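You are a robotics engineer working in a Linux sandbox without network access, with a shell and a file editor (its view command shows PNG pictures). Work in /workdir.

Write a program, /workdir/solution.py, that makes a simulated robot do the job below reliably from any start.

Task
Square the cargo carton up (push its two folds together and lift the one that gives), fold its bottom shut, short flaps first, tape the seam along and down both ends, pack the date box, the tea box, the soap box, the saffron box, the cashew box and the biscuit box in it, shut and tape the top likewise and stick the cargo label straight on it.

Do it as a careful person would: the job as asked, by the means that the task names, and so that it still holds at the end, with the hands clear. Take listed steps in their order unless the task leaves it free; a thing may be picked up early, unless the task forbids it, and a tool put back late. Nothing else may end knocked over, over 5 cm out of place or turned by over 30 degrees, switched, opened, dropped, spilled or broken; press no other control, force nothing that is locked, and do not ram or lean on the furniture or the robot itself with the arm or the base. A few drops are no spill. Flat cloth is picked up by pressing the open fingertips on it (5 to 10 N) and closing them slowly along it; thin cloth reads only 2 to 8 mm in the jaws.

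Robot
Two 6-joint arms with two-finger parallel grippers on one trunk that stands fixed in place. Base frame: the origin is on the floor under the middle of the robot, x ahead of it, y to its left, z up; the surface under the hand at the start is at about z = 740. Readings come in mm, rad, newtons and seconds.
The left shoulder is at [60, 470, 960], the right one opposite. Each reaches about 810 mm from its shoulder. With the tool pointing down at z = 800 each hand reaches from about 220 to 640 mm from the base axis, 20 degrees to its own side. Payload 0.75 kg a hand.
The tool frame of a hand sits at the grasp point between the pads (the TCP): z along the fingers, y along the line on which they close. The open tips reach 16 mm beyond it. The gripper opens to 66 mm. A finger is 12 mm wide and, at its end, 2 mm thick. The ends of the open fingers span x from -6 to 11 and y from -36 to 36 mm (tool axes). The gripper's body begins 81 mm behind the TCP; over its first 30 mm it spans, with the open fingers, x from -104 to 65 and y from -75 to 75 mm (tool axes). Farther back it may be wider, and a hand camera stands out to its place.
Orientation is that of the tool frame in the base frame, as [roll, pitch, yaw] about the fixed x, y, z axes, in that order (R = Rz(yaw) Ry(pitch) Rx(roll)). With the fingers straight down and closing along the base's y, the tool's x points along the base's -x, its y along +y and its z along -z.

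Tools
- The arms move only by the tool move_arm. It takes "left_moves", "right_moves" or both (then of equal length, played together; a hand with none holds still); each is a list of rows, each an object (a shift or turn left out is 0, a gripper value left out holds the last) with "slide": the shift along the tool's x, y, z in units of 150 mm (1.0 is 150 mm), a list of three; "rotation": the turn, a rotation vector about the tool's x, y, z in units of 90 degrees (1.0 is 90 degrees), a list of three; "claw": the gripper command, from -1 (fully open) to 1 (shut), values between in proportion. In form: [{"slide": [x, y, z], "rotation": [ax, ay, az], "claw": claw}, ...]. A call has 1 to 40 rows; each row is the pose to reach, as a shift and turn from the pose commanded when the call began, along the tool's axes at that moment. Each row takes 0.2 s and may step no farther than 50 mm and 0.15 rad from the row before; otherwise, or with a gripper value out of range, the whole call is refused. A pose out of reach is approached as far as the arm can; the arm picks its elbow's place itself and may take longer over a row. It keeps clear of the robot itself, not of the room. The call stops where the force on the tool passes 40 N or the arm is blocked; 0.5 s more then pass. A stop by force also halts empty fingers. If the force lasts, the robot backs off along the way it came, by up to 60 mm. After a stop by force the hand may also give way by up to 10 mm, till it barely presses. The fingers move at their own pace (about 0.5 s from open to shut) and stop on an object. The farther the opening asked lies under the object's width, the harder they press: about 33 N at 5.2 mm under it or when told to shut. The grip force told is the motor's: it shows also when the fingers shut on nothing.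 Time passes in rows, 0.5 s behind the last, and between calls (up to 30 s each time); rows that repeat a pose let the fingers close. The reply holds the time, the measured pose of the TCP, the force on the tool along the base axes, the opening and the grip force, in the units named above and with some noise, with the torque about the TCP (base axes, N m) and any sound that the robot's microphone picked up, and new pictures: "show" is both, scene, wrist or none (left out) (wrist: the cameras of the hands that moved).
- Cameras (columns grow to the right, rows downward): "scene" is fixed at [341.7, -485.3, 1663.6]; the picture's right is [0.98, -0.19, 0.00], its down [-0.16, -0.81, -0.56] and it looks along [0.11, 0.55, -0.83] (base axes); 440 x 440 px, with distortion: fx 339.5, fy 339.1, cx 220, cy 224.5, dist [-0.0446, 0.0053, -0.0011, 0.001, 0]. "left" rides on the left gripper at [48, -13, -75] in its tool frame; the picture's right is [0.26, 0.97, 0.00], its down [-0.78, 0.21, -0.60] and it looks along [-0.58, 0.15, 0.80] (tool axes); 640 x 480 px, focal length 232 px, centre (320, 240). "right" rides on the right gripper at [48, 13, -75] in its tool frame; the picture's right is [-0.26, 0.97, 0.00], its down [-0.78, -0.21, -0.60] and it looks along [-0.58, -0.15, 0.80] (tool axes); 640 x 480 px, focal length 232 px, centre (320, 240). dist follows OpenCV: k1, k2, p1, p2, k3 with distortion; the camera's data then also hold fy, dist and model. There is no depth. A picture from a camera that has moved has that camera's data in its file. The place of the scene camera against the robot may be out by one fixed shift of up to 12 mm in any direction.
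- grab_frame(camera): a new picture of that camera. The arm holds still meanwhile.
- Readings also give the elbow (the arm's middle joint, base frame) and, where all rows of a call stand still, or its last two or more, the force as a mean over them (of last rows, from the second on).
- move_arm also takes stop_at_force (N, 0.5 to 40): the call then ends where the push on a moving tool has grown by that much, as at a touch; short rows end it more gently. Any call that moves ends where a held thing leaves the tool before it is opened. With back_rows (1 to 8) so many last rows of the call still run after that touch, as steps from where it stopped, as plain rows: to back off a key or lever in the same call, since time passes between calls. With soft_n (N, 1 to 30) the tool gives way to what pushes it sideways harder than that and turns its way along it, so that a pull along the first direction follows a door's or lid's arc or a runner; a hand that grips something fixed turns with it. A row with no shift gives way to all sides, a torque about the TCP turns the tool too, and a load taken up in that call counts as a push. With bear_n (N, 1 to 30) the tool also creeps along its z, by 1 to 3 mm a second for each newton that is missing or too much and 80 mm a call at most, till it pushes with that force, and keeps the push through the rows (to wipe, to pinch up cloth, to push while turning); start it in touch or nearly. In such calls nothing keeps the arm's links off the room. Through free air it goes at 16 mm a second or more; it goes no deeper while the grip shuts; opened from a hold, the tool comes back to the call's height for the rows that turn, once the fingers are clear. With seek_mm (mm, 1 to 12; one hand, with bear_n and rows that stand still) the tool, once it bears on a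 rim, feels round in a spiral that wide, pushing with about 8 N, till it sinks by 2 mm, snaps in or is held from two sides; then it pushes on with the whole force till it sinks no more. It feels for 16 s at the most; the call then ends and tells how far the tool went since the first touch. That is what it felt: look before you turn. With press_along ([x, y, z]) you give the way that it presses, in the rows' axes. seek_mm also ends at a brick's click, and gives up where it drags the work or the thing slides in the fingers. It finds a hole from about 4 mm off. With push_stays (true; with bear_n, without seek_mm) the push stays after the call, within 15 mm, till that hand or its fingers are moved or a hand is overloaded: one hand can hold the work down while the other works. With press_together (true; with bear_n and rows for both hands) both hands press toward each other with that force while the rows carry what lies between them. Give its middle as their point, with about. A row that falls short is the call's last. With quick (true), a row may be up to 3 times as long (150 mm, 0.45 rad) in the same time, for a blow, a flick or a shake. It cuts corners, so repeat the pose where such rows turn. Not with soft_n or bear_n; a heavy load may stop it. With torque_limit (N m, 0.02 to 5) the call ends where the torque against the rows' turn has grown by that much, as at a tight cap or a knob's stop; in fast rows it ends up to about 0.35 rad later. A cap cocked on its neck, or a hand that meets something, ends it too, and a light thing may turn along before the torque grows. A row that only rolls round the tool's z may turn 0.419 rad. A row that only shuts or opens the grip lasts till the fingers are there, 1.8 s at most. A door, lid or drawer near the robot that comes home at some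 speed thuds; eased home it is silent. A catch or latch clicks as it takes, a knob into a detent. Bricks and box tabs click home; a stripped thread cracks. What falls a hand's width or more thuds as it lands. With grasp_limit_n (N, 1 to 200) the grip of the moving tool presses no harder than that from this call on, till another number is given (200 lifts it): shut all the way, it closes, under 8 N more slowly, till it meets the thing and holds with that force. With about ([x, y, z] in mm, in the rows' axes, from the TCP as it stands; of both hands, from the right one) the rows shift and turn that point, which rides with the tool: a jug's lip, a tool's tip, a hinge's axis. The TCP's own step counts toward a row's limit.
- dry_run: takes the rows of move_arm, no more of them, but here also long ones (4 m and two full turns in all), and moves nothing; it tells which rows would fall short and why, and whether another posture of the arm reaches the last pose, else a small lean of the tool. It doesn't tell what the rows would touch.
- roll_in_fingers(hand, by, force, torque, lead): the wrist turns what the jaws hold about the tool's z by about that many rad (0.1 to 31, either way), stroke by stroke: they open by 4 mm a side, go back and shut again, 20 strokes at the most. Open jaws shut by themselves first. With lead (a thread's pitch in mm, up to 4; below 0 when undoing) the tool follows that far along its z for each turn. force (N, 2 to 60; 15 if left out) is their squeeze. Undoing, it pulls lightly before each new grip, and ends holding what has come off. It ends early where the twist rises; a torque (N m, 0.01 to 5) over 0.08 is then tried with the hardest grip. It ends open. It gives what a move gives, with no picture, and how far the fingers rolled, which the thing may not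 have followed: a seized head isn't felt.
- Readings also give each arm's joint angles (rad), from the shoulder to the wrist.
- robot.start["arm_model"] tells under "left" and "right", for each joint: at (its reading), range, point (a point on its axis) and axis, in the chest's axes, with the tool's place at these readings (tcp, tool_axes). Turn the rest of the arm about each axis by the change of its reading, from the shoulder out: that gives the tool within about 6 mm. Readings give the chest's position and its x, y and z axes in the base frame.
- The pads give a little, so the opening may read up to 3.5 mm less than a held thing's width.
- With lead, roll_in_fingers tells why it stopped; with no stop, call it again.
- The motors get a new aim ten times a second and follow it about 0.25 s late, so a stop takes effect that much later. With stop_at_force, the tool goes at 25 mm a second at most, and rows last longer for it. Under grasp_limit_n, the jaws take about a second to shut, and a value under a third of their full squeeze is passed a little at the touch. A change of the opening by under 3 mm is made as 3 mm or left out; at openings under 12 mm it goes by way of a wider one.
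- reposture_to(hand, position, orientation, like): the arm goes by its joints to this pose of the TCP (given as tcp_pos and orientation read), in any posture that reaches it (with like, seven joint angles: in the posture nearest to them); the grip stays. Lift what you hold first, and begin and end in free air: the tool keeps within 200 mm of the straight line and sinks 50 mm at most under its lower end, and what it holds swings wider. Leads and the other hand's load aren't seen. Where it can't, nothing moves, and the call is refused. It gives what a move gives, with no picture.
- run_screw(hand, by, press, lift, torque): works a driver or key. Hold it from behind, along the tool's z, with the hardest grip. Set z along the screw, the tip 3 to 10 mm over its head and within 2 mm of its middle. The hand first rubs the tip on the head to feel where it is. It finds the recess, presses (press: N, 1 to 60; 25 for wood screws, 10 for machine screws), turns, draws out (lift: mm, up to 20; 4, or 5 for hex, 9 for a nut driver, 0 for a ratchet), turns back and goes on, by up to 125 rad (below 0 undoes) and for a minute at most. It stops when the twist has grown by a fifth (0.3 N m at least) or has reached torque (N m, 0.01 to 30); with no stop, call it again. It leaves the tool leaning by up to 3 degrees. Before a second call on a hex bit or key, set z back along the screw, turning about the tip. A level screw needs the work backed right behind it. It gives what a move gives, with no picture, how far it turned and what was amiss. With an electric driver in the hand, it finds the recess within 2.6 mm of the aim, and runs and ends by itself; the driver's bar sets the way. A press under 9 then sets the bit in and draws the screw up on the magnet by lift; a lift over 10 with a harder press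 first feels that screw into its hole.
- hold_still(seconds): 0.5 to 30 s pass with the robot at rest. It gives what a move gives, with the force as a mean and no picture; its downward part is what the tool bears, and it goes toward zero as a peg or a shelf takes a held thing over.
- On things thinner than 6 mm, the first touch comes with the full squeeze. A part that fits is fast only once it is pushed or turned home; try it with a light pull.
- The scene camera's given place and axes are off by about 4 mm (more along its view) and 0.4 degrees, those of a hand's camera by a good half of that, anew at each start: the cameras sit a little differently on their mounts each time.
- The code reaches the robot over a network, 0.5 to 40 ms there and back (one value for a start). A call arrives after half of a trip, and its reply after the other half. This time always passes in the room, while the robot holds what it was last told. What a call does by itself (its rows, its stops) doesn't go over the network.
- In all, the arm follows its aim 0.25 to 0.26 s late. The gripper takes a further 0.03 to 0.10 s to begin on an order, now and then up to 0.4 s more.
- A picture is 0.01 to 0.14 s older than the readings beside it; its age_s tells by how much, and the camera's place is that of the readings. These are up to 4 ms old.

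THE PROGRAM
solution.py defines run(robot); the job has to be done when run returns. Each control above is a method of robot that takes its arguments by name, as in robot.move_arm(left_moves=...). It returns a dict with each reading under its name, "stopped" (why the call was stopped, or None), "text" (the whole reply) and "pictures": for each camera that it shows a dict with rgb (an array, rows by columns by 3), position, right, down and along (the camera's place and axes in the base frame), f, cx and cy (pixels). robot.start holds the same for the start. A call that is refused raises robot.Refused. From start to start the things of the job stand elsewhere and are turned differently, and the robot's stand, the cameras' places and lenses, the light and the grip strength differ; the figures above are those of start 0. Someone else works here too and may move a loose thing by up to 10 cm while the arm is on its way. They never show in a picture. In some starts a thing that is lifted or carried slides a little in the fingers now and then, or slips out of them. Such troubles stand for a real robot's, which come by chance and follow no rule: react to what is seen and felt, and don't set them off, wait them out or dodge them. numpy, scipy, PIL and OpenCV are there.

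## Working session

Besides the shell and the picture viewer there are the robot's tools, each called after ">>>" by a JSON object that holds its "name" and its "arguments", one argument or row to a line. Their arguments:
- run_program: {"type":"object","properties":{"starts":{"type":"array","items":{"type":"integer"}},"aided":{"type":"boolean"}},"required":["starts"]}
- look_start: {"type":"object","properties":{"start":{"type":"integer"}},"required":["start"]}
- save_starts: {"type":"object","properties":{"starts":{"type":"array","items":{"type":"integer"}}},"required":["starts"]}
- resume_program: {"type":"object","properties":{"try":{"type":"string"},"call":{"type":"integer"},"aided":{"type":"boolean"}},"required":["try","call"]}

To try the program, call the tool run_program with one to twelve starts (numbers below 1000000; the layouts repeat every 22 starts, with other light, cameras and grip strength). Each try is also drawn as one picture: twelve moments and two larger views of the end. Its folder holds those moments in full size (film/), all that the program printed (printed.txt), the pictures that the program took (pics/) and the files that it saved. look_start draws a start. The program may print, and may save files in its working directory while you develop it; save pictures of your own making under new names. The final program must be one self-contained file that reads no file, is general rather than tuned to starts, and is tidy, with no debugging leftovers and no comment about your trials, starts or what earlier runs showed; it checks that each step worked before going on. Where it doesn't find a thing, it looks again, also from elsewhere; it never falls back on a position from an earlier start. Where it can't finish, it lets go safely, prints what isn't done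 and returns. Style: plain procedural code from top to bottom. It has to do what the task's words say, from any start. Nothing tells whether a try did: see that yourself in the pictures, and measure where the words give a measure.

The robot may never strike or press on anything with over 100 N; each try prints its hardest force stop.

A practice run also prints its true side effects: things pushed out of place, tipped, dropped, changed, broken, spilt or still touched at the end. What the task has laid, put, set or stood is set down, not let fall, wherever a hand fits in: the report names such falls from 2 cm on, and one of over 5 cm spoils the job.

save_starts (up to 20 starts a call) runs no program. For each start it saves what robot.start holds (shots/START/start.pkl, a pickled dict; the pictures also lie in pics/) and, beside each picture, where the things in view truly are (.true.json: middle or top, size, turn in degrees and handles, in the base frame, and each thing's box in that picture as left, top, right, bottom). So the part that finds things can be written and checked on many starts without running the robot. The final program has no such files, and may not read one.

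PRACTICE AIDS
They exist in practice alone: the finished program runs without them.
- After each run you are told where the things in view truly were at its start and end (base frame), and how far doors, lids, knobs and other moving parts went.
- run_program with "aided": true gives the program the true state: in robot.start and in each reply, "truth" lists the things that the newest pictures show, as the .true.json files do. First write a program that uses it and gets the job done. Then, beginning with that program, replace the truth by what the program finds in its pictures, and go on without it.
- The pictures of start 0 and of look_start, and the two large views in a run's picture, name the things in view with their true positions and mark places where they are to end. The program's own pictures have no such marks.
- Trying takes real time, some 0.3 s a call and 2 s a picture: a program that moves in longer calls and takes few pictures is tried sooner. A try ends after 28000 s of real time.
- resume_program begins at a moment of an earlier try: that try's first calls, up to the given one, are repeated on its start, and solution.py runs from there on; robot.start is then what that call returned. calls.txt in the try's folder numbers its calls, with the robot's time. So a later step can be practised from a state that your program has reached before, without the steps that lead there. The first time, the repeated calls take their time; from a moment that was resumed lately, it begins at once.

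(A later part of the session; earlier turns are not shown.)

>>> {"name": "run_program", "arguments": {
  "starts": [150,151,154,155,156,157,158,159,160,161,162,163]
}}

```text
start 150: the program ran to its end; ended at 1178 s after 492 calls; force stops 0; side effects: none; picture: runs/107_start150/film.png
truly, at the start (base frame, mm): cargo carton middle [383.0, 102.0, 742.0], turned -86.0 degrees; date box middle [331.0, 334.0, 758.0], turned 96.0 degrees; cargo carton inside top [339.0, 99.0, 828.0], turned -86.0 degrees; tea box middle [611.0, 442.0, 760.0], turned 66.0 degrees; soap box middle [308.0, 450.0, 755.0], turned -153.0 degrees; saffron box middle [509.0, 341.0, 751.0], turned -74.0 degrees; cashew box middle [619.0, 306.0, 759.0], turned 99.0 degrees; biscuit box middle [453.0, 475.0, 757.0], turned -20.0 degrees; cargo label middle [292.0, -286.0, 815.0], turned -101.0 degrees; cargo carton back bottom flap middle [300.0, -74.0, 752.0], turned to 0.0 degrees (shut 90.0, open 0.0); cargo carton front bottom flap middle [289.0, 96.0, 742.0], turned to 0.0 degrees (shut 90.0, open 0.0); cargo carton left bottom flap middle [291.0, 131.0, 749.0], turned to 0.0 degrees (shut 90.0, open 0.0); cargo carton back wall middle [394.0, -68.0, 752.0], turned to 178.0 degrees (shut 90.0, open 0.0); cargo carton left wall middle [381.0, 137.0, 749.0], turned to 2.0 degrees (shut 90.0, open 0.0); cargo carton back top flap middle [488.0, -62.0, 752.0], turned to 0.0 degrees (shut 90.0, open 0.0); cargo carton front top flap middle [477.0, 108.0, 742.0], turned to 0.0 degrees (shut 90.0, open 0.0)
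truly, at the end (base frame, mm): cargo carton middle [456.0, 31.0, 792.0], turned -31.0 degrees; cargo label middle [389.0, -78.0, 845.0], turned 59.0 degrees; label feeder middle [318.0, -291.0, 777.0], turned -101.0 degrees; red tape gun middle [524.0, -391.0, 769.0], turned 88.0 degrees; cargo carton back wall middle [366.0, -118.0, 792.0], turned to 90.5 degrees (shut 90.0, open 0.0); cargo carton back top flap middle [389.0, -81.0, 843.0], turned to 90.2 degrees (shut 90.0, open 0.0); cargo carton right top flap middle [478.0, -85.0, 839.0], turned to 90.0 degrees (shut 90.0, open 0.0)
truly, parts that move: cargo carton back bottom flap turns from 90 (shut) to 0 (open) degrees: 0 at the start, -2.6 to 90.3 on the way, 90 at the end; cargo carton front bottom flap turns from 90 (shut) to 0 (open) degrees: 0 at the start, -1.5 to 90.3 on the way, 90 at the end; cargo carton left bottom flap turns from 90 (shut) to 0 (open) degrees: 0 at the start, 0 to 116.1 on the way, 89.7 at the end; cargo carton back wall turns from 90 (shut) to 0 (open) degrees: 178 at the start, 45 to 178 on the way, 90.5 at the end; cargo carton left wall turns from 90 (shut) to 0 (open) degrees: 2 at the start, 2 to 109.6 on the way, 89.5 at the end; cargo carton back top flap turns from 90 (shut) to 0 (open) degrees: 0 at the start, -2.1 to 90.3 on the way, 90.2 at the end; cargo carton front top flap turns from 90 (shut) to 0 (open) degrees: 0 at the start, -1.7 to 90.3 on the way, 90.2 at the end; cargo carton left top flap turns from 90 (shut) to 0 (open) degrees: 0 at the start, 0 to 112.5 on the way, 90 at the end
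The carton is packed, taped and labelled.

start 151: the program ran to its end; ended at 1136 s after 513 calls; force stops 0; side effects: none; picture: runs/107_start151/film.png
truly, at the start (base frame, mm): cargo carton middle [431.0, 49.0, 742.0], turned -86.0 degrees; date box middle [582.0, 430.0, 758.0], turned 165.0 degrees; cargo carton inside top [387.0, 46.0, 828.0], turned -86.0 degrees; tea box middle [388.0, 330.0, 760.0], turned 153.0 degrees; soap box middle [521.0, 283.0, 755.0], turned -1.0 degrees; saffron box middle [428.0, 425.0, 751.0], turned 74.0 degrees; cashew box middle [697.0, 258.0, 759.0], turned 9.0 degrees; biscuit box middle [639.0, 337.0, 757.0], turned 15.0 degrees; cargo label middle [377.0, -334.0, 815.0], turned -95.0 degrees; cargo carton front bottom flap middle [338.0, 42.0, 742.0], turned to 0.0 degrees (shut 90.0, open 0.0); cargo carton left bottom flap middle [339.0, 78.0, 749.0], turned to 0.0 degrees (shut 90.0, open 0.0); cargo carton left wall middle [429.0, 84.0, 749.0], turned to 2.0 degrees (shut 90.0, open 0.0); cargo carton back bottom flap middle [350.0, -127.0, 752.0], turned to 0.0 degrees (shut 90.0, open 0.0); cargo carton back wall middle [444.0, -120.0, 752.0], turned to 178.0 degrees (shut 90.0, open 0.0); cargo carton left top flap middle [518.0, 91.0, 749.0], turned to 0.0 degrees (shut 90.0, open 0.0); cargo carton front top flap middle [525.0, 56.0, 742.0], turned to 0.0 degrees (shut 90.0, open 0.0)
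truly, at the end (base frame, mm): cargo label middle [377.0, -88.0, 845.0], turned 57.0 degrees; label feeder middle [403.0, -336.0, 777.0], turned -95.0 degrees; cargo carton back wall middle [357.0, -124.0, 792.0], turned to 90.6 degrees (shut 90.0, open 0.0); cargo carton back top flap middle [380.0, -87.0, 843.0], turned to 90.2 degrees (shut 90.0, open 0.0); cargo carton right top flap middle [469.0, -93.0, 839.0], turned to 90.0 degrees (shut 90.0, open 0.0); red tape gun middle [637.0, -448.0, 769.0], turned 81.0 degrees; cargo carton right wall middle [506.0, -116.0, 792.0], turned to 89.4 degrees (shut 90.0, open 0.0)
truly, parts that move: cargo carton front bottom flap turns from 90 (shut) to 0 (open) degrees: 0 at the start, -1.4 to 90.3 on the way, 90 at the end; cargo carton left bottom flap turns from 90 (shut) to 0 (open) degrees: 0 at the start, 0 to 113.7 on the way, 89.7 at the end; cargo carton left wall turns from 90 (shut) to 0 (open) degrees: 2 at the start, 2 to 106.4 on the way, 89.4 at the end; cargo carton back bottom flap turns from 90 (shut) to 0 (open) degrees: 0 at the start, -2.5 to 90.3 on the way, 90 at the end; cargo carton back wall turns from 90 (shut) to 0 (open) degrees: 178 at the start, 45 to 178 on the way, 90.6 at the end; cargo carton left top flap turns from 90 (shut) to 0 (open) degrees: 0 at the start, 0 to 115.6 on the way, 90 at the end; cargo carton front top flap turns from 90 (shut) to 0 (open) degrees: 0 at the start, 0 to 90.3 on the way, 90.2 at the end; cargo carton right bottom flap turns from 90 (shut) to 0 (open) degrees: -0 at the start, -0 to 111.4 on the way, 89.7 at the end
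The carton is packed, taped and labelled.

start 154: the program ran to its end; ended at 1252 s after 517 calls; force stops 0; side effects: none; picture: runs/107_start154/film.png
truly, at the start (base frame, mm): cargo carton middle [427.0, 107.0, 742.0], turned -73.0 degrees; date box middle [347.0, 339.0, 758.0], turned -76.0 degrees; cargo carton inside top [385.0, 94.0, 828.0], turned -73.0 degrees; tea box middle [352.0, 494.0, 760.0], turned -90.0 degrees; soap box middle [657.0, 161.0, 755.0], turned 98.0 degrees; saffron box middle [480.0, 331.0, 751.0], turned -47.0 degrees; cashew box middle [605.0, 279.0, 759.0], turned 175.0 degrees; biscuit box middle [533.0, 547.0, 757.0], turned 87.0 degrees; cargo label middle [360.0, -310.0, 815.0], turned -65.0 degrees; cargo carton left wall middle [417.0, 141.0, 749.0], turned to 2.0 degrees (shut 90.0, open 0.0); cargo carton left bottom flap middle [331.0, 115.0, 749.0], turned to 0.0 degrees (shut 90.0, open 0.0); cargo carton back bottom flap middle [387.0, -83.0, 752.0], turned to 0.0 degrees (shut 90.0, open 0.0); cargo carton left top flap middle [503.0, 167.0, 749.0], turned to 0.0 degrees (shut 90.0, open 0.0); cargo carton front bottom flap middle [338.0, 80.0, 742.0], turned to 0.0 degrees (shut 90.0, open 0.0); cargo carton front top flap middle [517.0, 135.0, 742.0], turned to 0.0 degrees (shut 90.0, open 0.0); cargo carton back wall middle [477.0, -55.0, 752.0], turned to 178.0 degrees (shut 90.0, open 0.0)
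truly, at the end (base frame, mm): cargo carton middle [442.0, 39.0, 792.0], turned -30.0 degrees; cargo label middle [380.0, -73.0, 845.0], turned 60.0 degrees; label feeder middle [383.0, -299.0, 777.0], turned -65.0 degrees; cargo carton back wall middle [356.0, -111.0, 792.0], turned to 90.4 degrees (shut 90.0, open 0.0); cargo carton back top flap middle [378.0, -74.0, 843.0], turned to 90.2 degrees (shut 90.0, open 0.0); cargo carton right top flap middle [467.0, -76.0, 839.0], turned to 90.0 degrees (shut 90.0, open 0.0)
truly, parts that move: cargo carton left wall turns from 90 (shut) to 0 (open) degrees: 2 at the start, 2 to 104.5 on the way, 89.6 at the end; cargo carton left bottom flap turns from 90 (shut) to 0 (open) degrees: 0 at the start, 0 to 116.4 on the way, 89.7 at the end; cargo carton back bottom flap turns from 90 (shut) to 0 (open) degrees: 0 at the start, -2.6 to 90.3 on the way, 90 at the end; cargo carton left top flap turns from 90 (shut) to 0 (open) degrees: 0 at the start, 0 to 113.3 on the way, 90 at the end; cargo carton front bottom flap turns from 90 (shut) to 0 (open) degrees: 0 at the start, -1.5 to 90.3 on the way, 90 at the end; cargo carton front top flap turns from 90 (shut) to 0 (open) degrees: 0 at the start, -0.7 to 90.3 on the way, 90.2 at the end; cargo carton back wall turns from 90 (shut) to 0 (open) degrees: 178 at the start, 45 to 178 on the way, 90.4 at the end; cargo carton back top flap turns from 90 (shut) to 0 (open) degrees: 0 at the start, -1.9 to 90.3 on the way, 90.2 at the end
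The carton is packed, taped and labelled.

start 155: the program ran to its end; ended at 1096 s after 495 calls; force stops 0; side effects: none; picture: runs/107_start155/film.png
truly, at the start (base frame, mm): cargo carton middle [430.0, 120.0, 742.0], turned -99.0 degrees; date box middle [340.0, 359.0, 758.0], turned -89.0 degrees; cargo carton inside top [386.0, 127.0, 828.0], turned -99.0 degrees; tea box middle [338.0, 503.0, 760.0], turned 104.0 degrees; soap box middle [477.0, 490.0, 755.0], turned -65.0 degrees; saffron box middle [623.0, 468.0, 751.0], turned 160.0 degrees; cashew box middle [508.0, 305.0, 759.0], turned 14.0 degrees; biscuit box middle [724.0, 366.0, 757.0], turned -143.0 degrees; cargo label middle [371.0, -295.0, 815.0], turned -60.0 degrees; cargo carton back bottom flap middle [311.0, -34.0, 752.0], turned to 0.0 degrees (shut 90.0, open 0.0); cargo carton right bottom flap middle [310.0, -69.0, 745.0], turned to -0.0 degrees (shut 90.0, open 0.0); cargo carton front bottom flap middle [337.0, 134.0, 742.0], turned to 0.0 degrees (shut 90.0, open 0.0); cargo carton back wall middle [404.0, -48.0, 752.0], turned to 178.0 degrees (shut 90.0, open 0.0); cargo carton left bottom flap middle [346.0, 168.0, 749.0], turned to 0.0 degrees (shut 90.0, open 0.0); cargo carton right wall middle [399.0, -83.0, 745.0], turned to 2.0 degrees (shut 90.0, open 0.0); cargo carton left wall middle [435.0, 155.0, 749.0], turned to 2.0 degrees (shut 90.0, open 0.0)
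truly, at the end (base frame, mm): cargo label middle [384.0, -78.0, 845.0], turned 59.0 degrees; label feeder middle [393.0, -282.0, 777.0], turned -60.0 degrees; cargo carton back wall middle [365.0, -118.0, 792.0], turned to 90.5 degrees (shut 90.0, open 0.0); cargo carton back top flap middle [388.0, -82.0, 843.0], turned to 90.2 degrees (shut 90.0, open 0.0); cargo carton right top flap middle [477.0, -87.0, 839.0], turned to 90.0 degrees (shut 90.0, open 0.0); red tape gun middle [626.0, -366.0, 769.0], turned 65.0 degrees
truly, parts that move: cargo carton back bottom flap turns from 90 (shut) to 0 (open) degrees: 0 at the start, -2.8 to 90.3 on the way, 90 at the end; cargo carton right bottom flap turns from 90 (shut) to 0 (open) degrees: -0 at the start, -0 to 111.9 on the way, 89.7 at the end; cargo carton front bottom flap turns from 90 (shut) to 0 (open) degrees: 0 at the start, -1.4 to 90.3 on the way, 90 at the end; cargo carton back wall turns from 90 (shut) to 0 (open) degrees: 178 at the start, 45 to 178 on the way, 90.5 at the end; cargo carton left bottom flap turns from 90 (shut) to 0 (open) degrees: 0 at the start, 0 to 116.3 on the way, 89.7 at the end; cargo carton right wall turns from 90 (shut) to 0 (open) degrees: 2 at the start, 2 to 135 on the way, 89.5 at the end; cargo carton left wall turns from 90 (shut) to 0 (open) degrees: 2 at the start, 2 to 107.2 on the way, 89.5 at the end; cargo carton left top flap turns from 90 (shut) to 0 (open) degrees: 0 at the start, 0 to 113.3 on the way, 90 at the end
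The carton is packed, taped and labelled.

start 156: the program ran to its end; ended at 1079 s after 491 calls; force stops 0; side effects: none; picture: runs/107_start156/film.png
truly, at the start (base frame, mm): cargo carton middle [429.0, 113.0, 742.0], turned -90.0 degrees; date box middle [290.0, 383.0, 758.0], turned 61.0 degrees; cargo carton inside top [385.0, 113.0, 828.0], turned -90.0 degrees; tea box middle [294.0, 512.0, 760.0], turned -140.0 degrees; soap box middle [408.0, 487.0, 755.0], turned -170.0 degrees; cashew box middle [462.0, 308.0, 759.0], turned 63.0 degrees; biscuit box middle [582.0, 381.0, 757.0], turned -111.0 degrees; cargo label middle [302.0, -287.0, 815.0], turned -119.0 degrees; cargo carton back bottom flap middle [334.0, -56.0, 752.0], turned to 0.0 degrees (shut 90.0, open 0.0); cargo carton back wall middle [428.0, -57.0, 752.0], turned to 178.0 degrees (shut 90.0, open 0.0); cargo carton front bottom flap middle [335.0, 113.0, 742.0], turned to 0.0 degrees (shut 90.0, open 0.0); cargo carton left bottom flap middle [339.0, 149.0, 749.0], turned to 0.0 degrees (shut 90.0, open 0.0); cargo carton left wall middle [429.0, 148.0, 749.0], turned to 2.0 degrees (shut 90.0, open 0.0); cargo carton back top flap middle [522.0, -58.0, 752.0], turned to 0.0 degrees (shut 90.0, open 0.0); cargo carton front top flap middle [523.0, 112.0, 742.0], turned to 0.0 degrees (shut 90.0, open 0.0); cargo carton left top flap middle [519.0, 147.0, 749.0], turned to 0.0 degrees (shut 90.0, open 0.0)
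truly, at the end (base frame, mm): cargo carton middle [448.0, 30.0, 792.0], turned -32.0 degrees; cargo label middle [376.0, -76.0, 845.0], turned 58.0 degrees; label feeder middle [325.0, -300.0, 777.0], turned -119.0 degrees; cargo carton back wall middle [357.0, -118.0, 792.0], turned to 90.5 degrees (shut 90.0, open 0.0); cargo carton back top flap middle [380.0, -81.0, 843.0], turned to 90.3 degrees (shut 90.0, open 0.0); cargo carton right top flap middle [469.0, -86.0, 839.0], turned to 90.0 degrees (shut 90.0, open 0.0); red tape gun middle [631.0, -387.0, 769.0], turned 65.0 degrees
truly, parts that move: cargo carton back bottom flap turns from 90 (shut) to 0 (open) degrees: 0 at the start, -2.5 to 90.3 on the way, 90 at the end; cargo carton back wall turns from 90 (shut) to 0 (open) degrees: 178 at the start, 45 to 178 on the way, 90.5 at the end; cargo carton front bottom flap turns from 90 (shut) to 0 (open) degrees: 0 at the start, -1.5 to 90.3 on the way, 90 at the end; cargo carton left bottom flap turns from 90 (shut) to 0 (open) degrees: 0 at the start, 0 to 111.4 on the way, 89.7 at the end; cargo carton left wall turns from 90 (shut) to 0 (open) degrees: 2 at the start, 2 to 109 on the way, 89.5 at the end; cargo carton back top flap turns from 90 (shut) to 0 (open) degrees: 0 at the start, -2.1 to 90.3 on the way, 90.3 at the end; cargo carton front top flap turns from 90 (shut) to 0 (open) degrees: 0 at the start, 0 to 90.3 on the way, 90.2 at the end; cargo carton left top flap turns from 90 (shut) to 0 (open) degrees: 0 at the start, 0 to 112.1 on the way, 90 at the end
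The carton is packed, taped and labelled.

start 157: the program ran to its end; ended at 1062 s after 476 calls; force stops 0; side effects: none; picture: runs/107_start157/film.png
truly, at the start (base frame, mm): cargo carton middle [370.0, 135.0, 742.0], turned -90.0 degrees; date box middle [521.0, 504.0, 758.0], turned 2.0 degrees; cargo carton inside top [325.0, 135.0, 828.0], turned -90.0 degrees; tea box middle [239.0, 525.0, 760.0], turned 174.0 degrees; soap box middle [248.0, 326.0, 755.0], turned -170.0 degrees; saffron box middle [358.0, 539.0, 751.0], turned 24.0 degrees; cashew box middle [583.0, 352.0, 759.0], turned -19.0 degrees; biscuit box middle [385.0, 344.0, 757.0], turned 34.0 degrees; cargo label middle [270.0, -265.0, 815.0], turned -90.0 degrees; cargo carton back bottom flap middle [276.0, -35.0, 752.0], turned to 0.0 degrees (shut 90.0, open 0.0); cargo carton back wall middle [370.0, -35.0, 752.0], turned to 178.0 degrees (shut 90.0, open 0.0); cargo carton front bottom flap middle [276.0, 135.0, 742.0], turned to 0.0 degrees (shut 90.0, open 0.0); cargo carton left bottom flap middle [280.0, 170.0, 749.0], turned to 0.0 degrees (shut 90.0, open 0.0); cargo carton back top flap middle [464.0, -35.0, 752.0], turned to 0.0 degrees (shut 90.0, open 0.0); cargo carton left wall middle [370.0, 170.0, 749.0], turned to 2.0 degrees (shut 90.0, open 0.0); cargo carton front top flap middle [464.0, 135.0, 742.0], turned to 0.0 degrees (shut 90.0, open 0.0)
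truly, at the end (base frame, mm): cargo carton middle [454.0, 31.0, 792.0], turned -33.0 degrees; cargo label middle [383.0, -75.0, 845.0], turned 58.0 degrees; label feeder middle [296.0, -265.0, 777.0], turned -90.0 degrees; red tape gun middle [521.0, -374.0, 769.0], turned 80.0 degrees; cargo carton back wall middle [361.0, -115.0, 792.0], turned to 90.5 degrees (shut 90.0, open 0.0); cargo carton back top flap middle [384.0, -79.0, 843.0], turned to 90.2 degrees (shut 90.0, open 0.0); cargo carton right top flap middle [473.0, -85.0, 839.0], turned to 90.0 degrees (shut 90.0, open 0.0); cargo carton right wall middle [510.0, -109.0, 792.0], turned to 89.5 degrees (shut 90.0, open 0.0)
truly, parts that move: cargo carton back bottom flap turns from 90 (shut) to 0 (open) degrees: 0 at the start, -2.6 to 90.3 on the way, 90 at the end; cargo carton back wall turns from 90 (shut) to 0 (open) degrees: 178 at the start, 45 to 178 on the way, 90.5 at the end; cargo carton front bottom flap turns from 90 (shut) to 0 (open) degrees: 0 at the start, -1.5 to 90.3 on the way, 90 at the end; cargo carton left bottom flap turns from 90 (shut) to 0 (open) degrees: 0 at the start, 0 to 111.8 on the way, 89.7 at the end; cargo carton back top flap turns from 90 (shut) to 0 (open) degrees: 0 at the start, -1.8 to 90.3 on the way, 90.2 at the end; cargo carton left wall turns from 90 (shut) to 0 (open) degrees: 2 at the start, 2 to 106.9 on the way, 89.5 at the end; cargo carton front top flap turns from 90 (shut) to 0 (open) degrees: 0 at the start, 0 to 90.3 on the way, 90.2 at the end; cargo carton left top flap turns from 90 (shut) to 0 (open) degrees: 0 at the start, 0 to 111.4 on the way, 90 at the end
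The carton is packed, taped and labelled.

start 158: the program ran to its end; ended at 1125 s after 495 calls; force stops 1, the hardest at 55 N; side effects: none; picture: runs/107_start158/film.png
truly, at the start (base frame, mm): cargo carton middle [420.0, 135.0, 742.0], turned -90.0 degrees; date box middle [324.0, 538.0, 758.0], turned -164.0 degrees; cargo carton inside top [375.0, 135.0, 828.0], turned -90.0 degrees; tea box middle [292.0, 448.0, 760.0], turned 0.0 degrees; soap box middle [536.0, 332.0, 755.0], turned 65.0 degrees; saffron box middle [446.0, 390.0, 751.0], turned 57.0 degrees; cashew box middle [449.0, 533.0, 759.0], turned -35.0 degrees; biscuit box middle [617.0, 482.0, 757.0], turned -31.0 degrees; cargo label middle [320.0, -265.0, 815.0], turned -90.0 degrees; cargo carton back bottom flap middle [326.0, -35.0, 752.0], turned to 0.0 degrees (shut 90.0, open 0.0); cargo carton back wall middle [420.0, -35.0, 752.0], turned to 178.0 degrees (shut 90.0, open 0.0); cargo carton front bottom flap middle [326.0, 135.0, 742.0], turned to 0.0 degrees (shut 90.0, open 0.0); cargo carton left bottom flap middle [330.0, 170.0, 749.0], turned to 0.0 degrees (shut 90.0, open 0.0); cargo carton left wall middle [420.0, 170.0, 749.0], turned to 2.0 degrees (shut 90.0, open 0.0); cargo carton back top flap middle [514.0, -35.0, 752.0], turned to 0.0 degrees (shut 90.0, open 0.0); label feeder middle [346.0, -265.0, 777.0], turned -90.0 degrees
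truly, at the end (base frame, mm): cargo carton middle [452.0, 30.0, 792.0], turned -32.0 degrees; cargo label middle [375.0, -72.0, 845.0], turned 58.0 degrees; label feeder middle [346.0, -265.0, 777.0], turned -90.0 degrees; red tape gun middle [574.0, -369.0, 769.0], turned 81.0 degrees; cargo carton back wall middle [361.0, -118.0, 792.0], turned to 90.5 degrees (shut 90.0, open 0.0); cargo carton back top flap middle [384.0, -82.0, 843.0], turned to 90.3 degrees (shut 90.0, open 0.0); cargo carton right top flap middle [473.0, -86.0, 839.0], turned to 90.0 degrees (shut 90.0, open 0.0)
truly, parts that move: cargo carton back bottom flap turns from 90 (shut) to 0 (open) degrees: 0 at the start, -2.6 to 90.3 on the way, 90 at the end; cargo carton back wall turns from 90 (shut) to 0 (open) degrees: 178 at the start, 45 to 178 on the way, 90.5 at the end; cargo carton front bottom flap turns from 90 (shut) to 0 (open) degrees: 0 at the start, -1.3 to 90.3 on the way, 90 at the end; cargo carton left bottom flap turns from 90 (shut) to 0 (open) degrees: 0 at the start, 0 to 114.1 on the way, 89.7 at the end; cargo carton left wall turns from 90 (shut) to 0 (open) degrees: 2 at the start, 2 to 110.1 on the way, 89.5 at the end; cargo carton back top flap turns from 90 (shut) to 0 (open) degrees: 0 at the start, -3.1 to 90.3 on the way, 90.3 at the end; cargo carton left top flap turns from 90 (shut) to 0 (open) degrees: 0 at the start, 0 to 112.3 on the way, 90 at the end; cargo carton front top flap turns from 90 (shut) to 0 (open) degrees: 0 at the start, 0 to 90.3 on the way, 90.2 at the end
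The carton is packed, taped and labelled.

start 159: the program ran to its end; ended at 1189 s after 502 calls; force stops 0; side effects: none; picture: runs/107_start159/film.png
truly, at the start (base frame, mm): cargo carton middle [391.0, 111.0, 742.0], turned -79.0 degrees; date box middle [371.0, 381.0, 758.0], turned -1.0 degrees; cargo carton inside top [348.0, 102.0, 828.0], turned -79.0 degrees; tea box middle [385.0, 488.0, 760.0], turned -61.0 degrees; soap box middle [492.0, 331.0, 755.0], turned 116.0 degrees; saffron box middle [520.0, 480.0, 751.0], turned 95.0 degrees; cashew box middle [629.0, 328.0, 759.0], turned -159.0 degrees; biscuit box middle [660.0, 454.0, 757.0], turned 52.0 degrees; cargo label middle [411.0, -323.0, 815.0], turned -65.0 degrees; cargo carton back bottom flap middle [333.0, -74.0, 752.0], turned to 0.0 degrees (shut 90.0, open 0.0); cargo carton front bottom flap middle [299.0, 93.0, 742.0], turned to 0.0 degrees (shut 90.0, open 0.0); cargo carton left bottom flap middle [296.0, 128.0, 749.0], turned to 0.0 degrees (shut 90.0, open 0.0); cargo carton back wall middle [425.0, -55.0, 752.0], turned to 178.0 degrees (shut 90.0, open 0.0); cargo carton left wall middle [384.0, 146.0, 749.0], turned to 2.0 degrees (shut 90.0, open 0.0); cargo carton back top flap middle [517.0, -37.0, 752.0], turned to 0.0 degrees (shut 90.0, open 0.0); cargo carton front top flap middle [483.0, 130.0, 742.0], turned to 0.0 degrees (shut 90.0, open 0.0)
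truly, at the end (base frame, mm): cargo carton middle [442.0, 22.0, 792.0], turned -33.0 degrees; cargo label middle [373.0, -87.0, 845.0], turned 56.0 degrees; label feeder middle [434.0, -312.0, 777.0], turned -65.0 degrees; cargo carton back wall middle [348.0, -124.0, 792.0], turned to 90.5 degrees (shut 90.0, open 0.0); cargo carton back top flap middle [372.0, -88.0, 843.0], turned to 90.3 degrees (shut 90.0, open 0.0); cargo carton right top flap middle [461.0, -94.0, 839.0], turned to 90.0 degrees (shut 90.0, open 0.0); cargo carton right wall middle [497.0, -117.0, 792.0], turned to 89.5 degrees (shut 90.0, open 0.0)
truly, parts that move: cargo carton back bottom flap turns from 90 (shut) to 0 (open) degrees: 0 at the start, -2.6 to 90.3 on the way, 90 at the end; cargo carton front bottom flap turns from 90 (shut) to 0 (open) degrees: 0 at the start, -1.5 to 90.3 on the way, 90 at the end; cargo carton left bottom flap turns from 90 (shut) to 0 (open) degrees: 0 at the start, 0 to 112.7 on the way, 89.7 at the end; cargo carton back wall turns from 90 (shut) to 0 (open) degrees: 178 at the start, 45 to 178 on the way, 90.5 at the end; cargo carton left wall turns from 90 (shut) to 0 (open) degrees: 2 at the start, 2 to 105.9 on the way, 89.5 at the end; cargo carton back top flap turns from 90 (shut) to 0 (open) degrees: 0 at the start, -3 to 90.3 on the way, 90.3 at the end; cargo carton front top flap turns from 90 (shut) to 0 (open) degrees: 0 at the start, 0 to 90.3 on the way, 90.2 at the end; cargo carton left top flap turns from 90 (shut) to 0 (open) degrees: 0 at the start, 0 to 112.3 on the way, 90 at the end
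The carton is packed, taped and labelled.

start 160: the program ran to its end; ended at 1021 s after 478 calls; force stops 0; side effects: none; picture: runs/107_start160/film.png
truly, at the start (base frame, mm): cargo carton middle [370.0, 135.0, 742.0], turned -90.0 degrees; date box middle [316.0, 339.0, 758.0], turned 102.0 degrees; cargo carton inside top [325.0, 135.0, 828.0], turned -90.0 degrees; tea box middle [427.0, 528.0, 760.0], turned 1.0 degrees; soap box middle [300.0, 471.0, 755.0], turned -113.0 degrees; saffron box middle [415.0, 425.0, 751.0], turned -153.0 degrees; cashew box middle [538.0, 314.0, 759.0], turned -122.0 degrees; biscuit box middle [564.0, 505.0, 757.0], turned -43.0 degrees; cargo label middle [270.0, -265.0, 815.0], turned -90.0 degrees; cargo carton back bottom flap middle [276.0, -35.0, 752.0], turned to 0.0 degrees (shut 90.0, open 0.0); cargo carton back wall middle [370.0, -35.0, 752.0], turned to 178.0 degrees (shut 90.0, open 0.0); cargo carton front bottom flap middle [276.0, 135.0, 742.0], turned to 0.0 degrees (shut 90.0, open 0.0); cargo carton left bottom flap middle [280.0, 170.0, 749.0], turned to 0.0 degrees (shut 90.0, open 0.0); cargo carton back top flap middle [464.0, -35.0, 752.0], turned to 0.0 degrees (shut 90.0, open 0.0); cargo carton left wall middle [370.0, 170.0, 749.0], turned to 2.0 degrees (shut 90.0, open 0.0); cargo carton front top flap middle [464.0, 135.0, 742.0], turned to 0.0 degrees (shut 90.0, open 0.0)
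truly, at the end (base frame, mm): cargo carton middle [445.0, 33.0, 792.0], turned -32.0 degrees; cargo label middle [375.0, -75.0, 845.0], turned 58.0 degrees; label feeder middle [296.0, -265.0, 777.0], turned -90.0 degrees; red tape gun middle [523.0, -376.0, 769.0], turned 81.0 degrees; cargo carton back wall middle [355.0, -116.0, 792.0], turned to 90.4 degrees (shut 90.0, open 0.0); cargo carton back top flap middle [377.0, -79.0, 843.0], turned to 90.2 degrees (shut 90.0, open 0.0); cargo carton right top flap middle [467.0, -83.0, 839.0], turned to 90.0 degrees (shut 90.0, open 0.0)
truly, parts that move: cargo carton back bottom flap turns from 90 (shut) to 0 (open) degrees: 0 at the start, -2.6 to 90.3 on the way, 90 at the end; cargo carton back wall turns from 90 (shut) to 0 (open) degrees: 178 at the start, 45 to 178 on the way, 90.4 at the end; cargo carton front bottom flap turns from 90 (shut) to 0 (open) degrees: 0 at the start, -1.5 to 90.3 on the way, 90 at the end; cargo carton left bottom flap turns from 90 (shut) to 0 (open) degrees: 0 at the start, 0 to 110.7 on the way, 89.7 at the end; cargo carton back top flap turns from 90 (shut) to 0 (open) degrees: 0 at the start, -2 to 90.3 on the way, 90.2 at the end; cargo carton left wall turns from 90 (shut) to 0 (open) degrees: 2 at the start, 2 to 106.8 on the way, 89.6 at the end; cargo carton front top flap turns from 90 (shut) to 0 (open) degrees: 0 at the start, -0.4 to 90.3 on the way, 90.2 at the end; cargo carton left top flap turns from 90 (shut) to 0 (open) degrees: 0 at the start, 0 to 110.3 on the way, 90 at the end
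The carton is packed, taped and labelled.

start 161: the program ran to its end; ended at 1081 s after 481 calls; force stops 0; side effects: none; picture: runs/107_start161/film.png
truly, at the start (base frame, mm): cargo carton middle [370.0, 135.0, 742.0], turned -90.0 degrees; date box middle [290.0, 411.0, 758.0], turned -66.0 degrees; cargo carton inside top [325.0, 135.0, 828.0], turned -90.0 degrees; tea box middle [267.0, 519.0, 760.0], turned -13.0 degrees; soap box middle [424.0, 399.0, 755.0], turned 39.0 degrees; saffron box middle [404.0, 505.0, 751.0], turned 114.0 degrees; cashew box middle [531.0, 314.0, 759.0], turned 1.0 degrees; biscuit box middle [526.0, 511.0, 757.0], turned 32.0 degrees; cargo label middle [270.0, -265.0, 815.0], turned -90.0 degrees; cargo carton back bottom flap middle [276.0, -35.0, 752.0], turned to 0.0 degrees (shut 90.0, open 0.0); cargo carton back wall middle [370.0, -35.0, 752.0], turned to 178.0 degrees (shut 90.0, open 0.0); cargo carton front bottom flap middle [276.0, 135.0, 742.0], turned to 0.0 degrees (shut 90.0, open 0.0); cargo carton left bottom flap middle [280.0, 170.0, 749.0], turned to 0.0 degrees (shut 90.0, open 0.0); cargo carton left wall middle [370.0, 170.0, 749.0], turned to 2.0 degrees (shut 90.0, open 0.0); cargo carton back top flap middle [464.0, -35.0, 752.0], turned to 0.0 degrees (shut 90.0, open 0.0); cargo carton front top flap middle [464.0, 135.0, 742.0], turned to 0.0 degrees (shut 90.0, open 0.0)
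truly, at the end (base frame, mm): cargo carton middle [438.0, 39.0, 792.0], turned -32.0 degrees; cargo label middle [370.0, -72.0, 845.0], turned 59.0 degrees; label feeder middle [296.0, -265.0, 777.0], turned -90.0 degrees; red tape gun middle [524.0, -380.0, 769.0], turned 80.0 degrees; cargo carton back wall middle [347.0, -110.0, 792.0], turned to 90.5 degrees (shut 90.0, open 0.0); cargo carton back top flap middle [370.0, -73.0, 843.0], turned to 90.2 degrees (shut 90.0, open 0.0); cargo carton right top flap middle [459.0, -77.0, 839.0], turned to 89.9 degrees (shut 90.0, open 0.0)
truly, parts that move: cargo carton back bottom flap turns from 90 (shut) to 0 (open) degrees: 0 at the start, -2.5 to 90.3 on the way, 90 at the end; cargo carton back wall turns from 90 (shut) to 0 (open) degrees: 178 at the start, 45 to 178 on the way, 90.5 at the end; cargo carton front bottom flap turns from 90 (shut) to 0 (open) degrees: 0 at the start, -1.5 to 90.3 on the way, 90 at the end; cargo carton left bottom flap turns from 90 (shut) to 0 (open) degrees: 0 at the start, 0 to 113.1 on the way, 89.7 at the end; cargo carton left wall turns from 90 (shut) to 0 (open) degrees: 2 at the start, 2 to 110.1 on the way, 89.5 at the end; cargo carton back top flap turns from 90 (shut) to 0 (open) degrees: 0 at the start, -2.7 to 90.3 on the way, 90.2 at the end; cargo carton front top flap turns from 90 (shut) to 0 (open) degrees: 0 at the start, 0 to 90.3 on the way, 90.2 at the end; cargo carton left top flap turns from 90 (shut) to 0 (open) degrees: 0 at the start, 0 to 110.1 on the way, 89.9 at the end
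The carton is packed, taped and labelled.

start 162: the program ran to its end; ended at 1046 s after 476 calls; force stops 0; side effects: none; picture: runs/107_start162/film.png
truly, at the start (base frame, mm): cargo carton middle [470.0, 135.0, 742.0], turned -90.0 degrees; date box middle [332.0, 373.0, 758.0], turned -104.0 degrees; cargo carton inside top [425.0, 135.0, 828.0], turned -90.0 degrees; tea box middle [381.0, 504.0, 760.0], turned -41.0 degrees; soap box middle [436.0, 312.0, 755.0], turned -176.0 degrees; saffron box middle [507.0, 466.0, 751.0], turned -133.0 degrees; cashew box middle [668.0, 293.0, 759.0], turned -91.0 degrees; biscuit box middle [719.0, 415.0, 757.0], turned 42.0 degrees; cargo label middle [370.0, -265.0, 815.0], turned -90.0 degrees; cargo carton back bottom flap middle [376.0, -35.0, 752.0], turned to 0.0 degrees (shut 90.0, open 0.0); cargo carton front bottom flap middle [376.0, 135.0, 742.0], turned to 0.0 degrees (shut 90.0, open 0.0); cargo carton left bottom flap middle [380.0, 170.0, 749.0], turned to 0.0 degrees (shut 90.0, open 0.0); cargo carton back wall middle [470.0, -35.0, 752.0], turned to 178.0 degrees (shut 90.0, open 0.0); cargo carton left wall middle [470.0, 170.0, 749.0], turned to 2.0 degrees (shut 90.0, open 0.0); cargo carton back top flap middle [564.0, -35.0, 752.0], turned to 0.0 degrees (shut 90.0, open 0.0); cargo carton front top flap middle [564.0, 135.0, 742.0], turned to 0.0 degrees (shut 90.0, open 0.0)
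truly, at the end (base frame, mm): cargo label middle [375.0, -76.0, 845.0], turned 57.0 degrees; label feeder middle [396.0, -265.0, 777.0], turned -90.0 degrees; cargo carton back wall middle [355.0, -116.0, 792.0], turned to 90.5 degrees (shut 90.0, open 0.0); cargo carton back top flap middle [379.0, -80.0, 843.0], turned to 90.2 degrees (shut 90.0, open 0.0); cargo carton right top flap middle [468.0, -86.0, 839.0], turned to 90.0 degrees (shut 90.0, open 0.0); red tape gun middle [628.0, -376.0, 769.0], turned 81.0 degrees
truly, parts that move: cargo carton back bottom flap turns from 90 (shut) to 0 (open) degrees: 0 at the start, -2.6 to 90.3 on the way, 90 at the end; cargo carton front bottom flap turns from 90 (shut) to 0 (open) degrees: 0 at the start, -1.5 to 90.3 on the way, 90 at the end; cargo carton left bottom flap turns from 90 (shut) to 0 (open) degrees: 0 at the start, 0 to 112.2 on the way, 89.7 at the end; cargo carton back wall turns from 90 (shut) to 0 (open) degrees: 178 at the start, 45 to 178 on the way, 90.5 at the end; cargo carton left wall turns from 90 (shut) to 0 (open) degrees: 2 at the start, 2 to 110.8 on the way, 89.5 at the end; cargo carton back top flap turns from 90 (shut) to 0 (open) degrees: 0 at the start, -9.4 to 90.3 on the way, 90.2 at the end; cargo carton front top flap turns from 90 (shut) to 0 (open) degrees: 0 at the start, -0.7 to 90.3 on the way, 90.2 at the end; cargo carton left top flap turns from 90 (shut) to 0 (open) degrees: 0 at the start, 0 to 111 on the way, 90 at the end
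The carton is packed, taped and labelled.

start 163: the program ran to its end; ended at 1083 s after 490 calls; force stops 0; side effects: none; picture: runs/107_start163/film.png
truly, at the start (base frame, mm): cargo carton middle [470.0, 135.0, 742.0], turned -90.0 degrees; date box middle [371.0, 329.0, 758.0], turned -19.0 degrees; cargo carton inside top [425.0, 135.0, 828.0], turned -90.0 degrees; tea box middle [377.0, 463.0, 760.0], turned 9.0 degrees; soap box middle [562.0, 521.0, 755.0], turned 177.0 degrees; saffron box middle [665.0, 215.0, 751.0], turned 65.0 degrees; cashew box middle [525.0, 334.0, 759.0], turned -3.0 degrees; biscuit box middle [581.0, 437.0, 757.0], turned 15.0 degrees; cargo label middle [370.0, -265.0, 815.0], turned -90.0 degrees; cargo carton back bottom flap middle [376.0, -35.0, 752.0], turned to 0.0 degrees (shut 90.0, open 0.0); cargo carton right bottom flap middle [380.0, -70.0, 745.0], turned to -0.0 degrees (shut 90.0, open 0.0); cargo carton front bottom flap middle [376.0, 135.0, 742.0], turned to 0.0 degrees (shut 90.0, open 0.0); cargo carton left bottom flap middle [380.0, 170.0, 749.0], turned to 0.0 degrees (shut 90.0, open 0.0); cargo carton back wall middle [470.0, -35.0, 752.0], turned to 178.0 degrees (shut 90.0, open 0.0); cargo carton right wall middle [470.0, -70.0, 745.0], turned to 2.0 degrees (shut 90.0, open 0.0); cargo carton left wall middle [470.0, 170.0, 749.0], turned to 2.0 degrees (shut 90.0, open 0.0)
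truly, at the end (base frame, mm): cargo label middle [373.0, -81.0, 845.0], turned 57.0 degrees; label feeder middle [396.0, -265.0, 777.0], turned -90.0 degrees; cargo carton back wall middle [350.0, -122.0, 792.0], turned to 90.5 degrees (shut 90.0, open 0.0); cargo carton back top flap middle [374.0, -86.0, 843.0], turned to 90.2 degrees (shut 90.0, open 0.0); cargo carton right top flap middle [463.0, -92.0, 839.0], turned to 90.0 degrees (shut 90.0, open 0.0); red tape gun middle [624.0, -379.0, 769.0], turned 81.0 degrees; cargo carton right wall middle [499.0, -115.0, 792.0], turned to 89.5 degrees (shut 90.0, open 0.0)
truly, parts that move: cargo carton back bottom flap turns from 90 (shut) to 0 (open) degrees: 0 at the start, -2.5 to 90.3 on the way, 90 at the end; cargo carton right bottom flap turns from 90 (shut) to 0 (open) degrees: -0 at the start, -0 to 111.4 on the way, 89.7 at the end; cargo carton front bottom flap turns from 90 (shut) to 0 (open) degrees: 0 at the start, -1.5 to 90.3 on the way, 90 at the end; cargo carton left bottom flap turns from 90 (shut) to 0 (open) degrees: 0 at the start, 0 to 110.1 on the way, 89.7 at the end; cargo carton back wall turns from 90 (shut) to 0 (open) degrees: 178 at the start, 45 to 178 on the way, 90.5 at the end; cargo carton right wall turns from 90 (shut) to 0 (open) degrees: 2 at the start, 2 to 135 on the way, 89.5 at the end; cargo carton left wall turns from 90 (shut) to 0 (open) degrees: 2 at the start, 2 to 108.6 on the way, 89.5 at the end; cargo carton left top flap turns from 90 (shut) to 0 (open) degrees: 0 at the start, 0 to 110.9 on the way, 90 at the end
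The carton is packed, taped and labelled.
```

```bash
cd /workdir; ls runs/107_start150 runs/107_start150/film; ls runs/107_start150/pics | wc -l; ls runs/107_start150/pics | tail -12; grep -n -i "stop" runs/107_start158/calls.txt | head; head -5 runs/107_start158/calls.txt | cut -c1-250
```

```text
runs/107_start150:
calls.txt
film
film.png
pics
printed.txt
solution.py

runs/107_start150/film:
00_0s.png
01_86s.png
02_198s.png
03_309s.png
04_492s.png
05_576s.png
06_719s.png
07_830s.png
08_935s.png
09_995s.png
10_1075s.png
11_1178s.png
360
505_left.json
505_left.png
506_right.json
506_right.png
522_left.json
522_left.png
523_scene.json
523_scene.png
524_left.json
524_left.png
525_right.json
525_right.png
1 4.2 s move_arm
2 5.3 s move_arm
3 5.3 s grab_frame
4 13.7 s move_arm
5 13.7 s grab_frame
```

View /workdir/runs/107_start158/film.png

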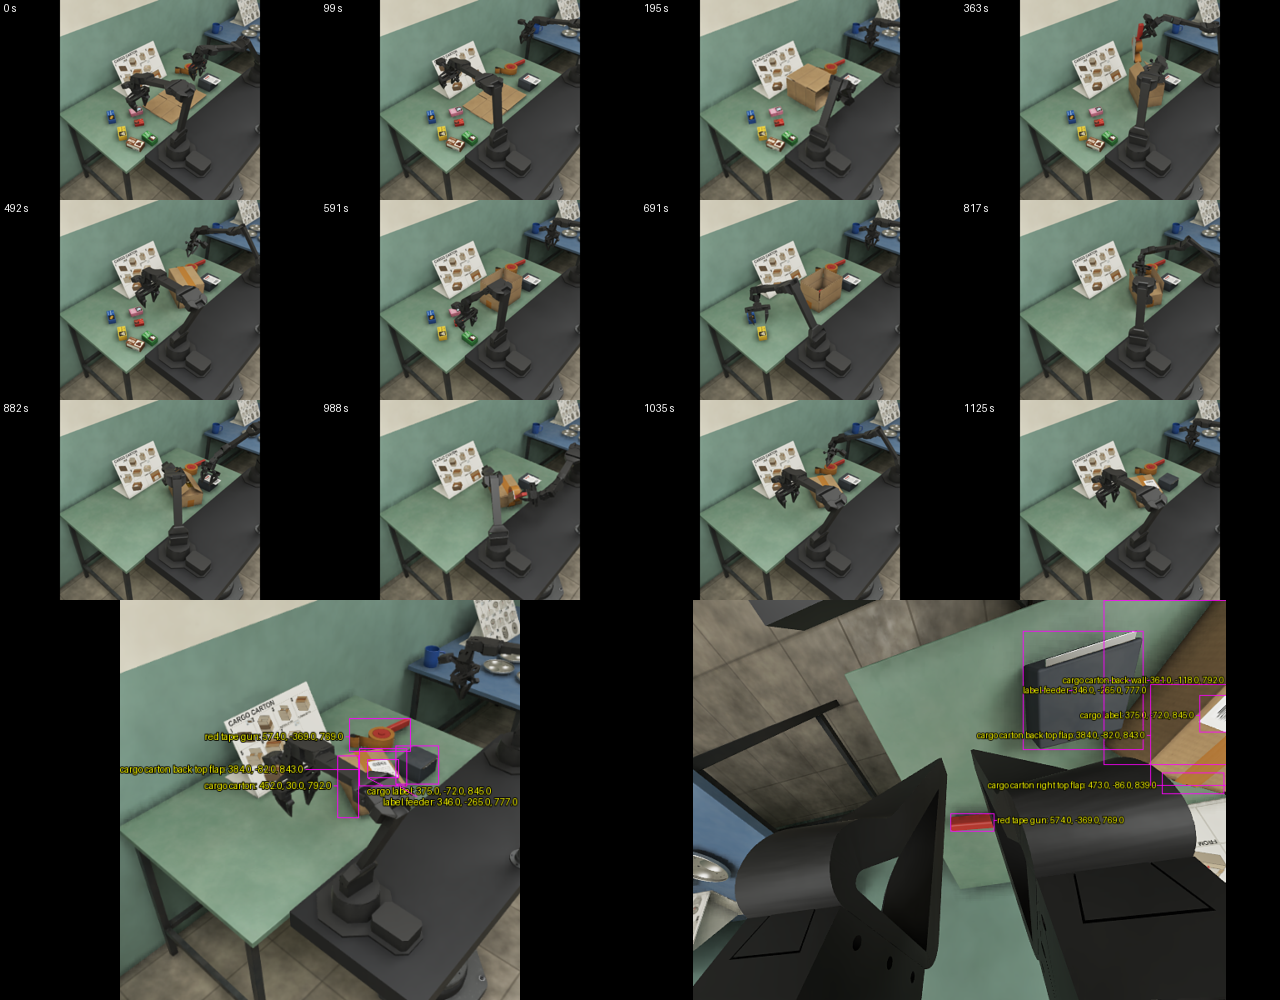

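```bash
cd /workdir; cat > dev/ends.py <<'EOF'
"""Sheet of the last hand pictures of the tries of a run."""
import sys, glob, os, re
import numpy as np, cv2
run = sys.argv[1]; cam = sys.argv[2] if len(sys.argv) > 2 else 'left'; back = int(sys.argv[3]) if len(sys.argv) > 3 else 1
tiles = []
for d in sorted(glob.glob(f'/workdir/runs/{run}_start*'), key=lambda s: int(s.split('start')[-1])):
    fs = sorted(glob.glob(d + f'/pics/*_{cam}.png'), key=lambda s: int(os.path.basename(s).split('_')[0]))
    im = cv2.imread(fs[-back])
    im = cv2.resize(im, (480, 360), interpolation=cv2.INTER_AREA)
    cv2.putText(im, d.split('start')[-1] + ' ' + os.path.basename(fs[-back]), (5, 20), 0, 0.6, (0, 255, 255), 2)
    tiles.append(im)
while len(tiles) % 4: tiles.append(tiles[0] * 0)
cv2.imwrite('/workdir/v.png', np.vstack([np.hstack(tiles[i:i + 4]) for i in range(0, len(tiles), 4)]))
EOF
python dev/ends.py 107 left 1; cat runs/107_start158/printed.txt; awk '{print $4}' runs/107_start158/calls.txt | sort | uniq -c; awk 'NF>4' runs/107_start158/calls.txt | head
```

```text
The carton is packed, taped and labelled.
    178 grab_frame
      3 hold_still
    314 move_arm
```

View /workdir/v.png

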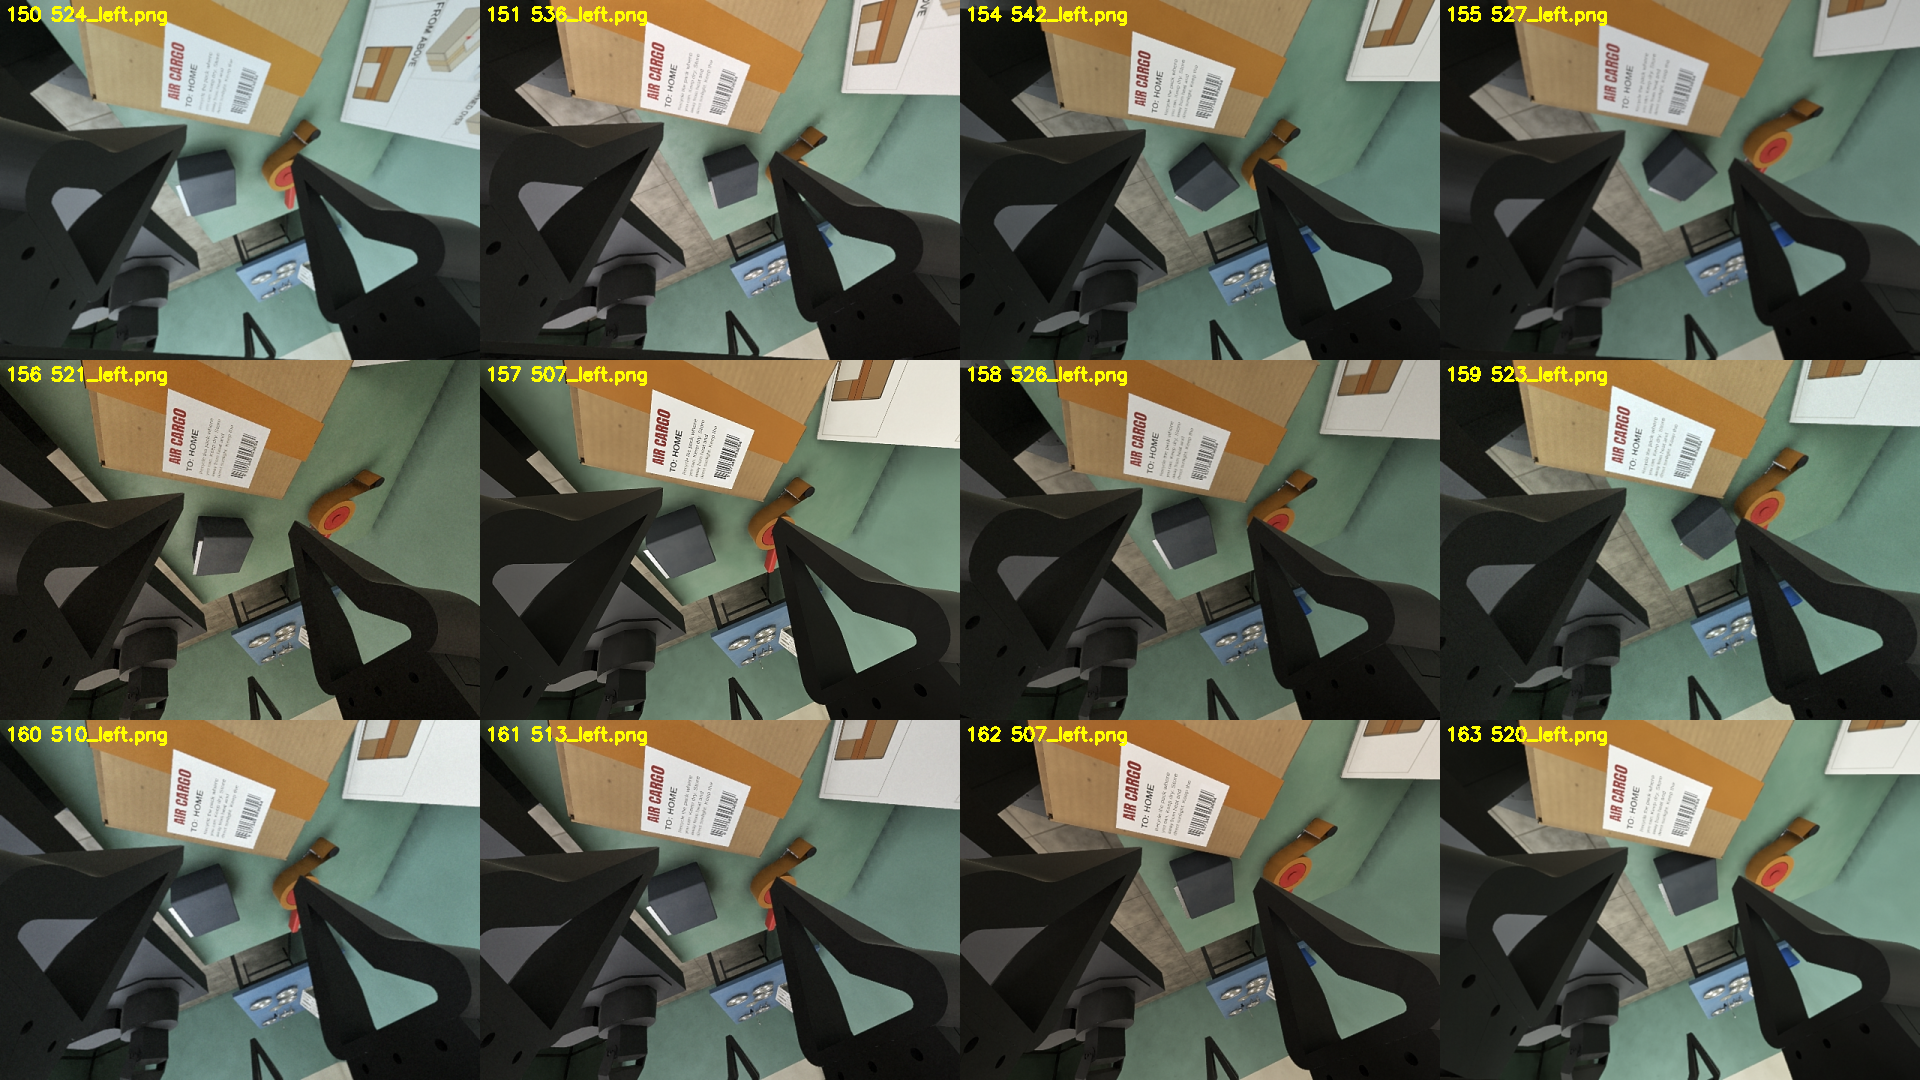

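```bash
cd /workdir; cat dev/b.sh; cat dev/s.sh; wc -l dev/harness.py; dev/b.sh "SHOW={}"; wc -l solution.py
```

```text
#!/bin/bash
# usage: b.sh 'SHOW={..};RESUME=(..);STOP=..' [extra files] : builds the dev solution
cd /workdir; o="$1"; shift
{ cat src/p?.py; cat dev/harness.py; echo "SHOW={};RESUME=None;STOP=None;EXP={}"; [ -f dev/probes.py ] && cat dev/probes.py; echo "$o"; for f in "$@"; do cat $f; done; } > solution.py
python3 -m py_compile solution.py
#!/bin/bash
# s.sh run : unusual lines of all starts
r=${1:--}; [ $r = - ] && r=$(ls /workdir/runs | sort | tail -1 | cut -c1-3)
for d in $(ls -d /workdir/runs/${r}_* | sort -t t -k3 -n); do echo "## $(basename $d)"; grep -E '!!|NEED|REFUSED|locate|tape False|see_label|^[0-9]+ label|Error|drag [^c]|laid.*(False|t[1-9])' $d/out.txt | grep -v "heard: snap$\|locate carton" | sed 's/; the commanded pose is now the measured one//; s/out of reach, approached as far as the arm can/OOR/; s/the held thing left the tool/LEFT/' | cut -c1-${2:-170}; done
74 dev/harness.py
2183 solution.py
```

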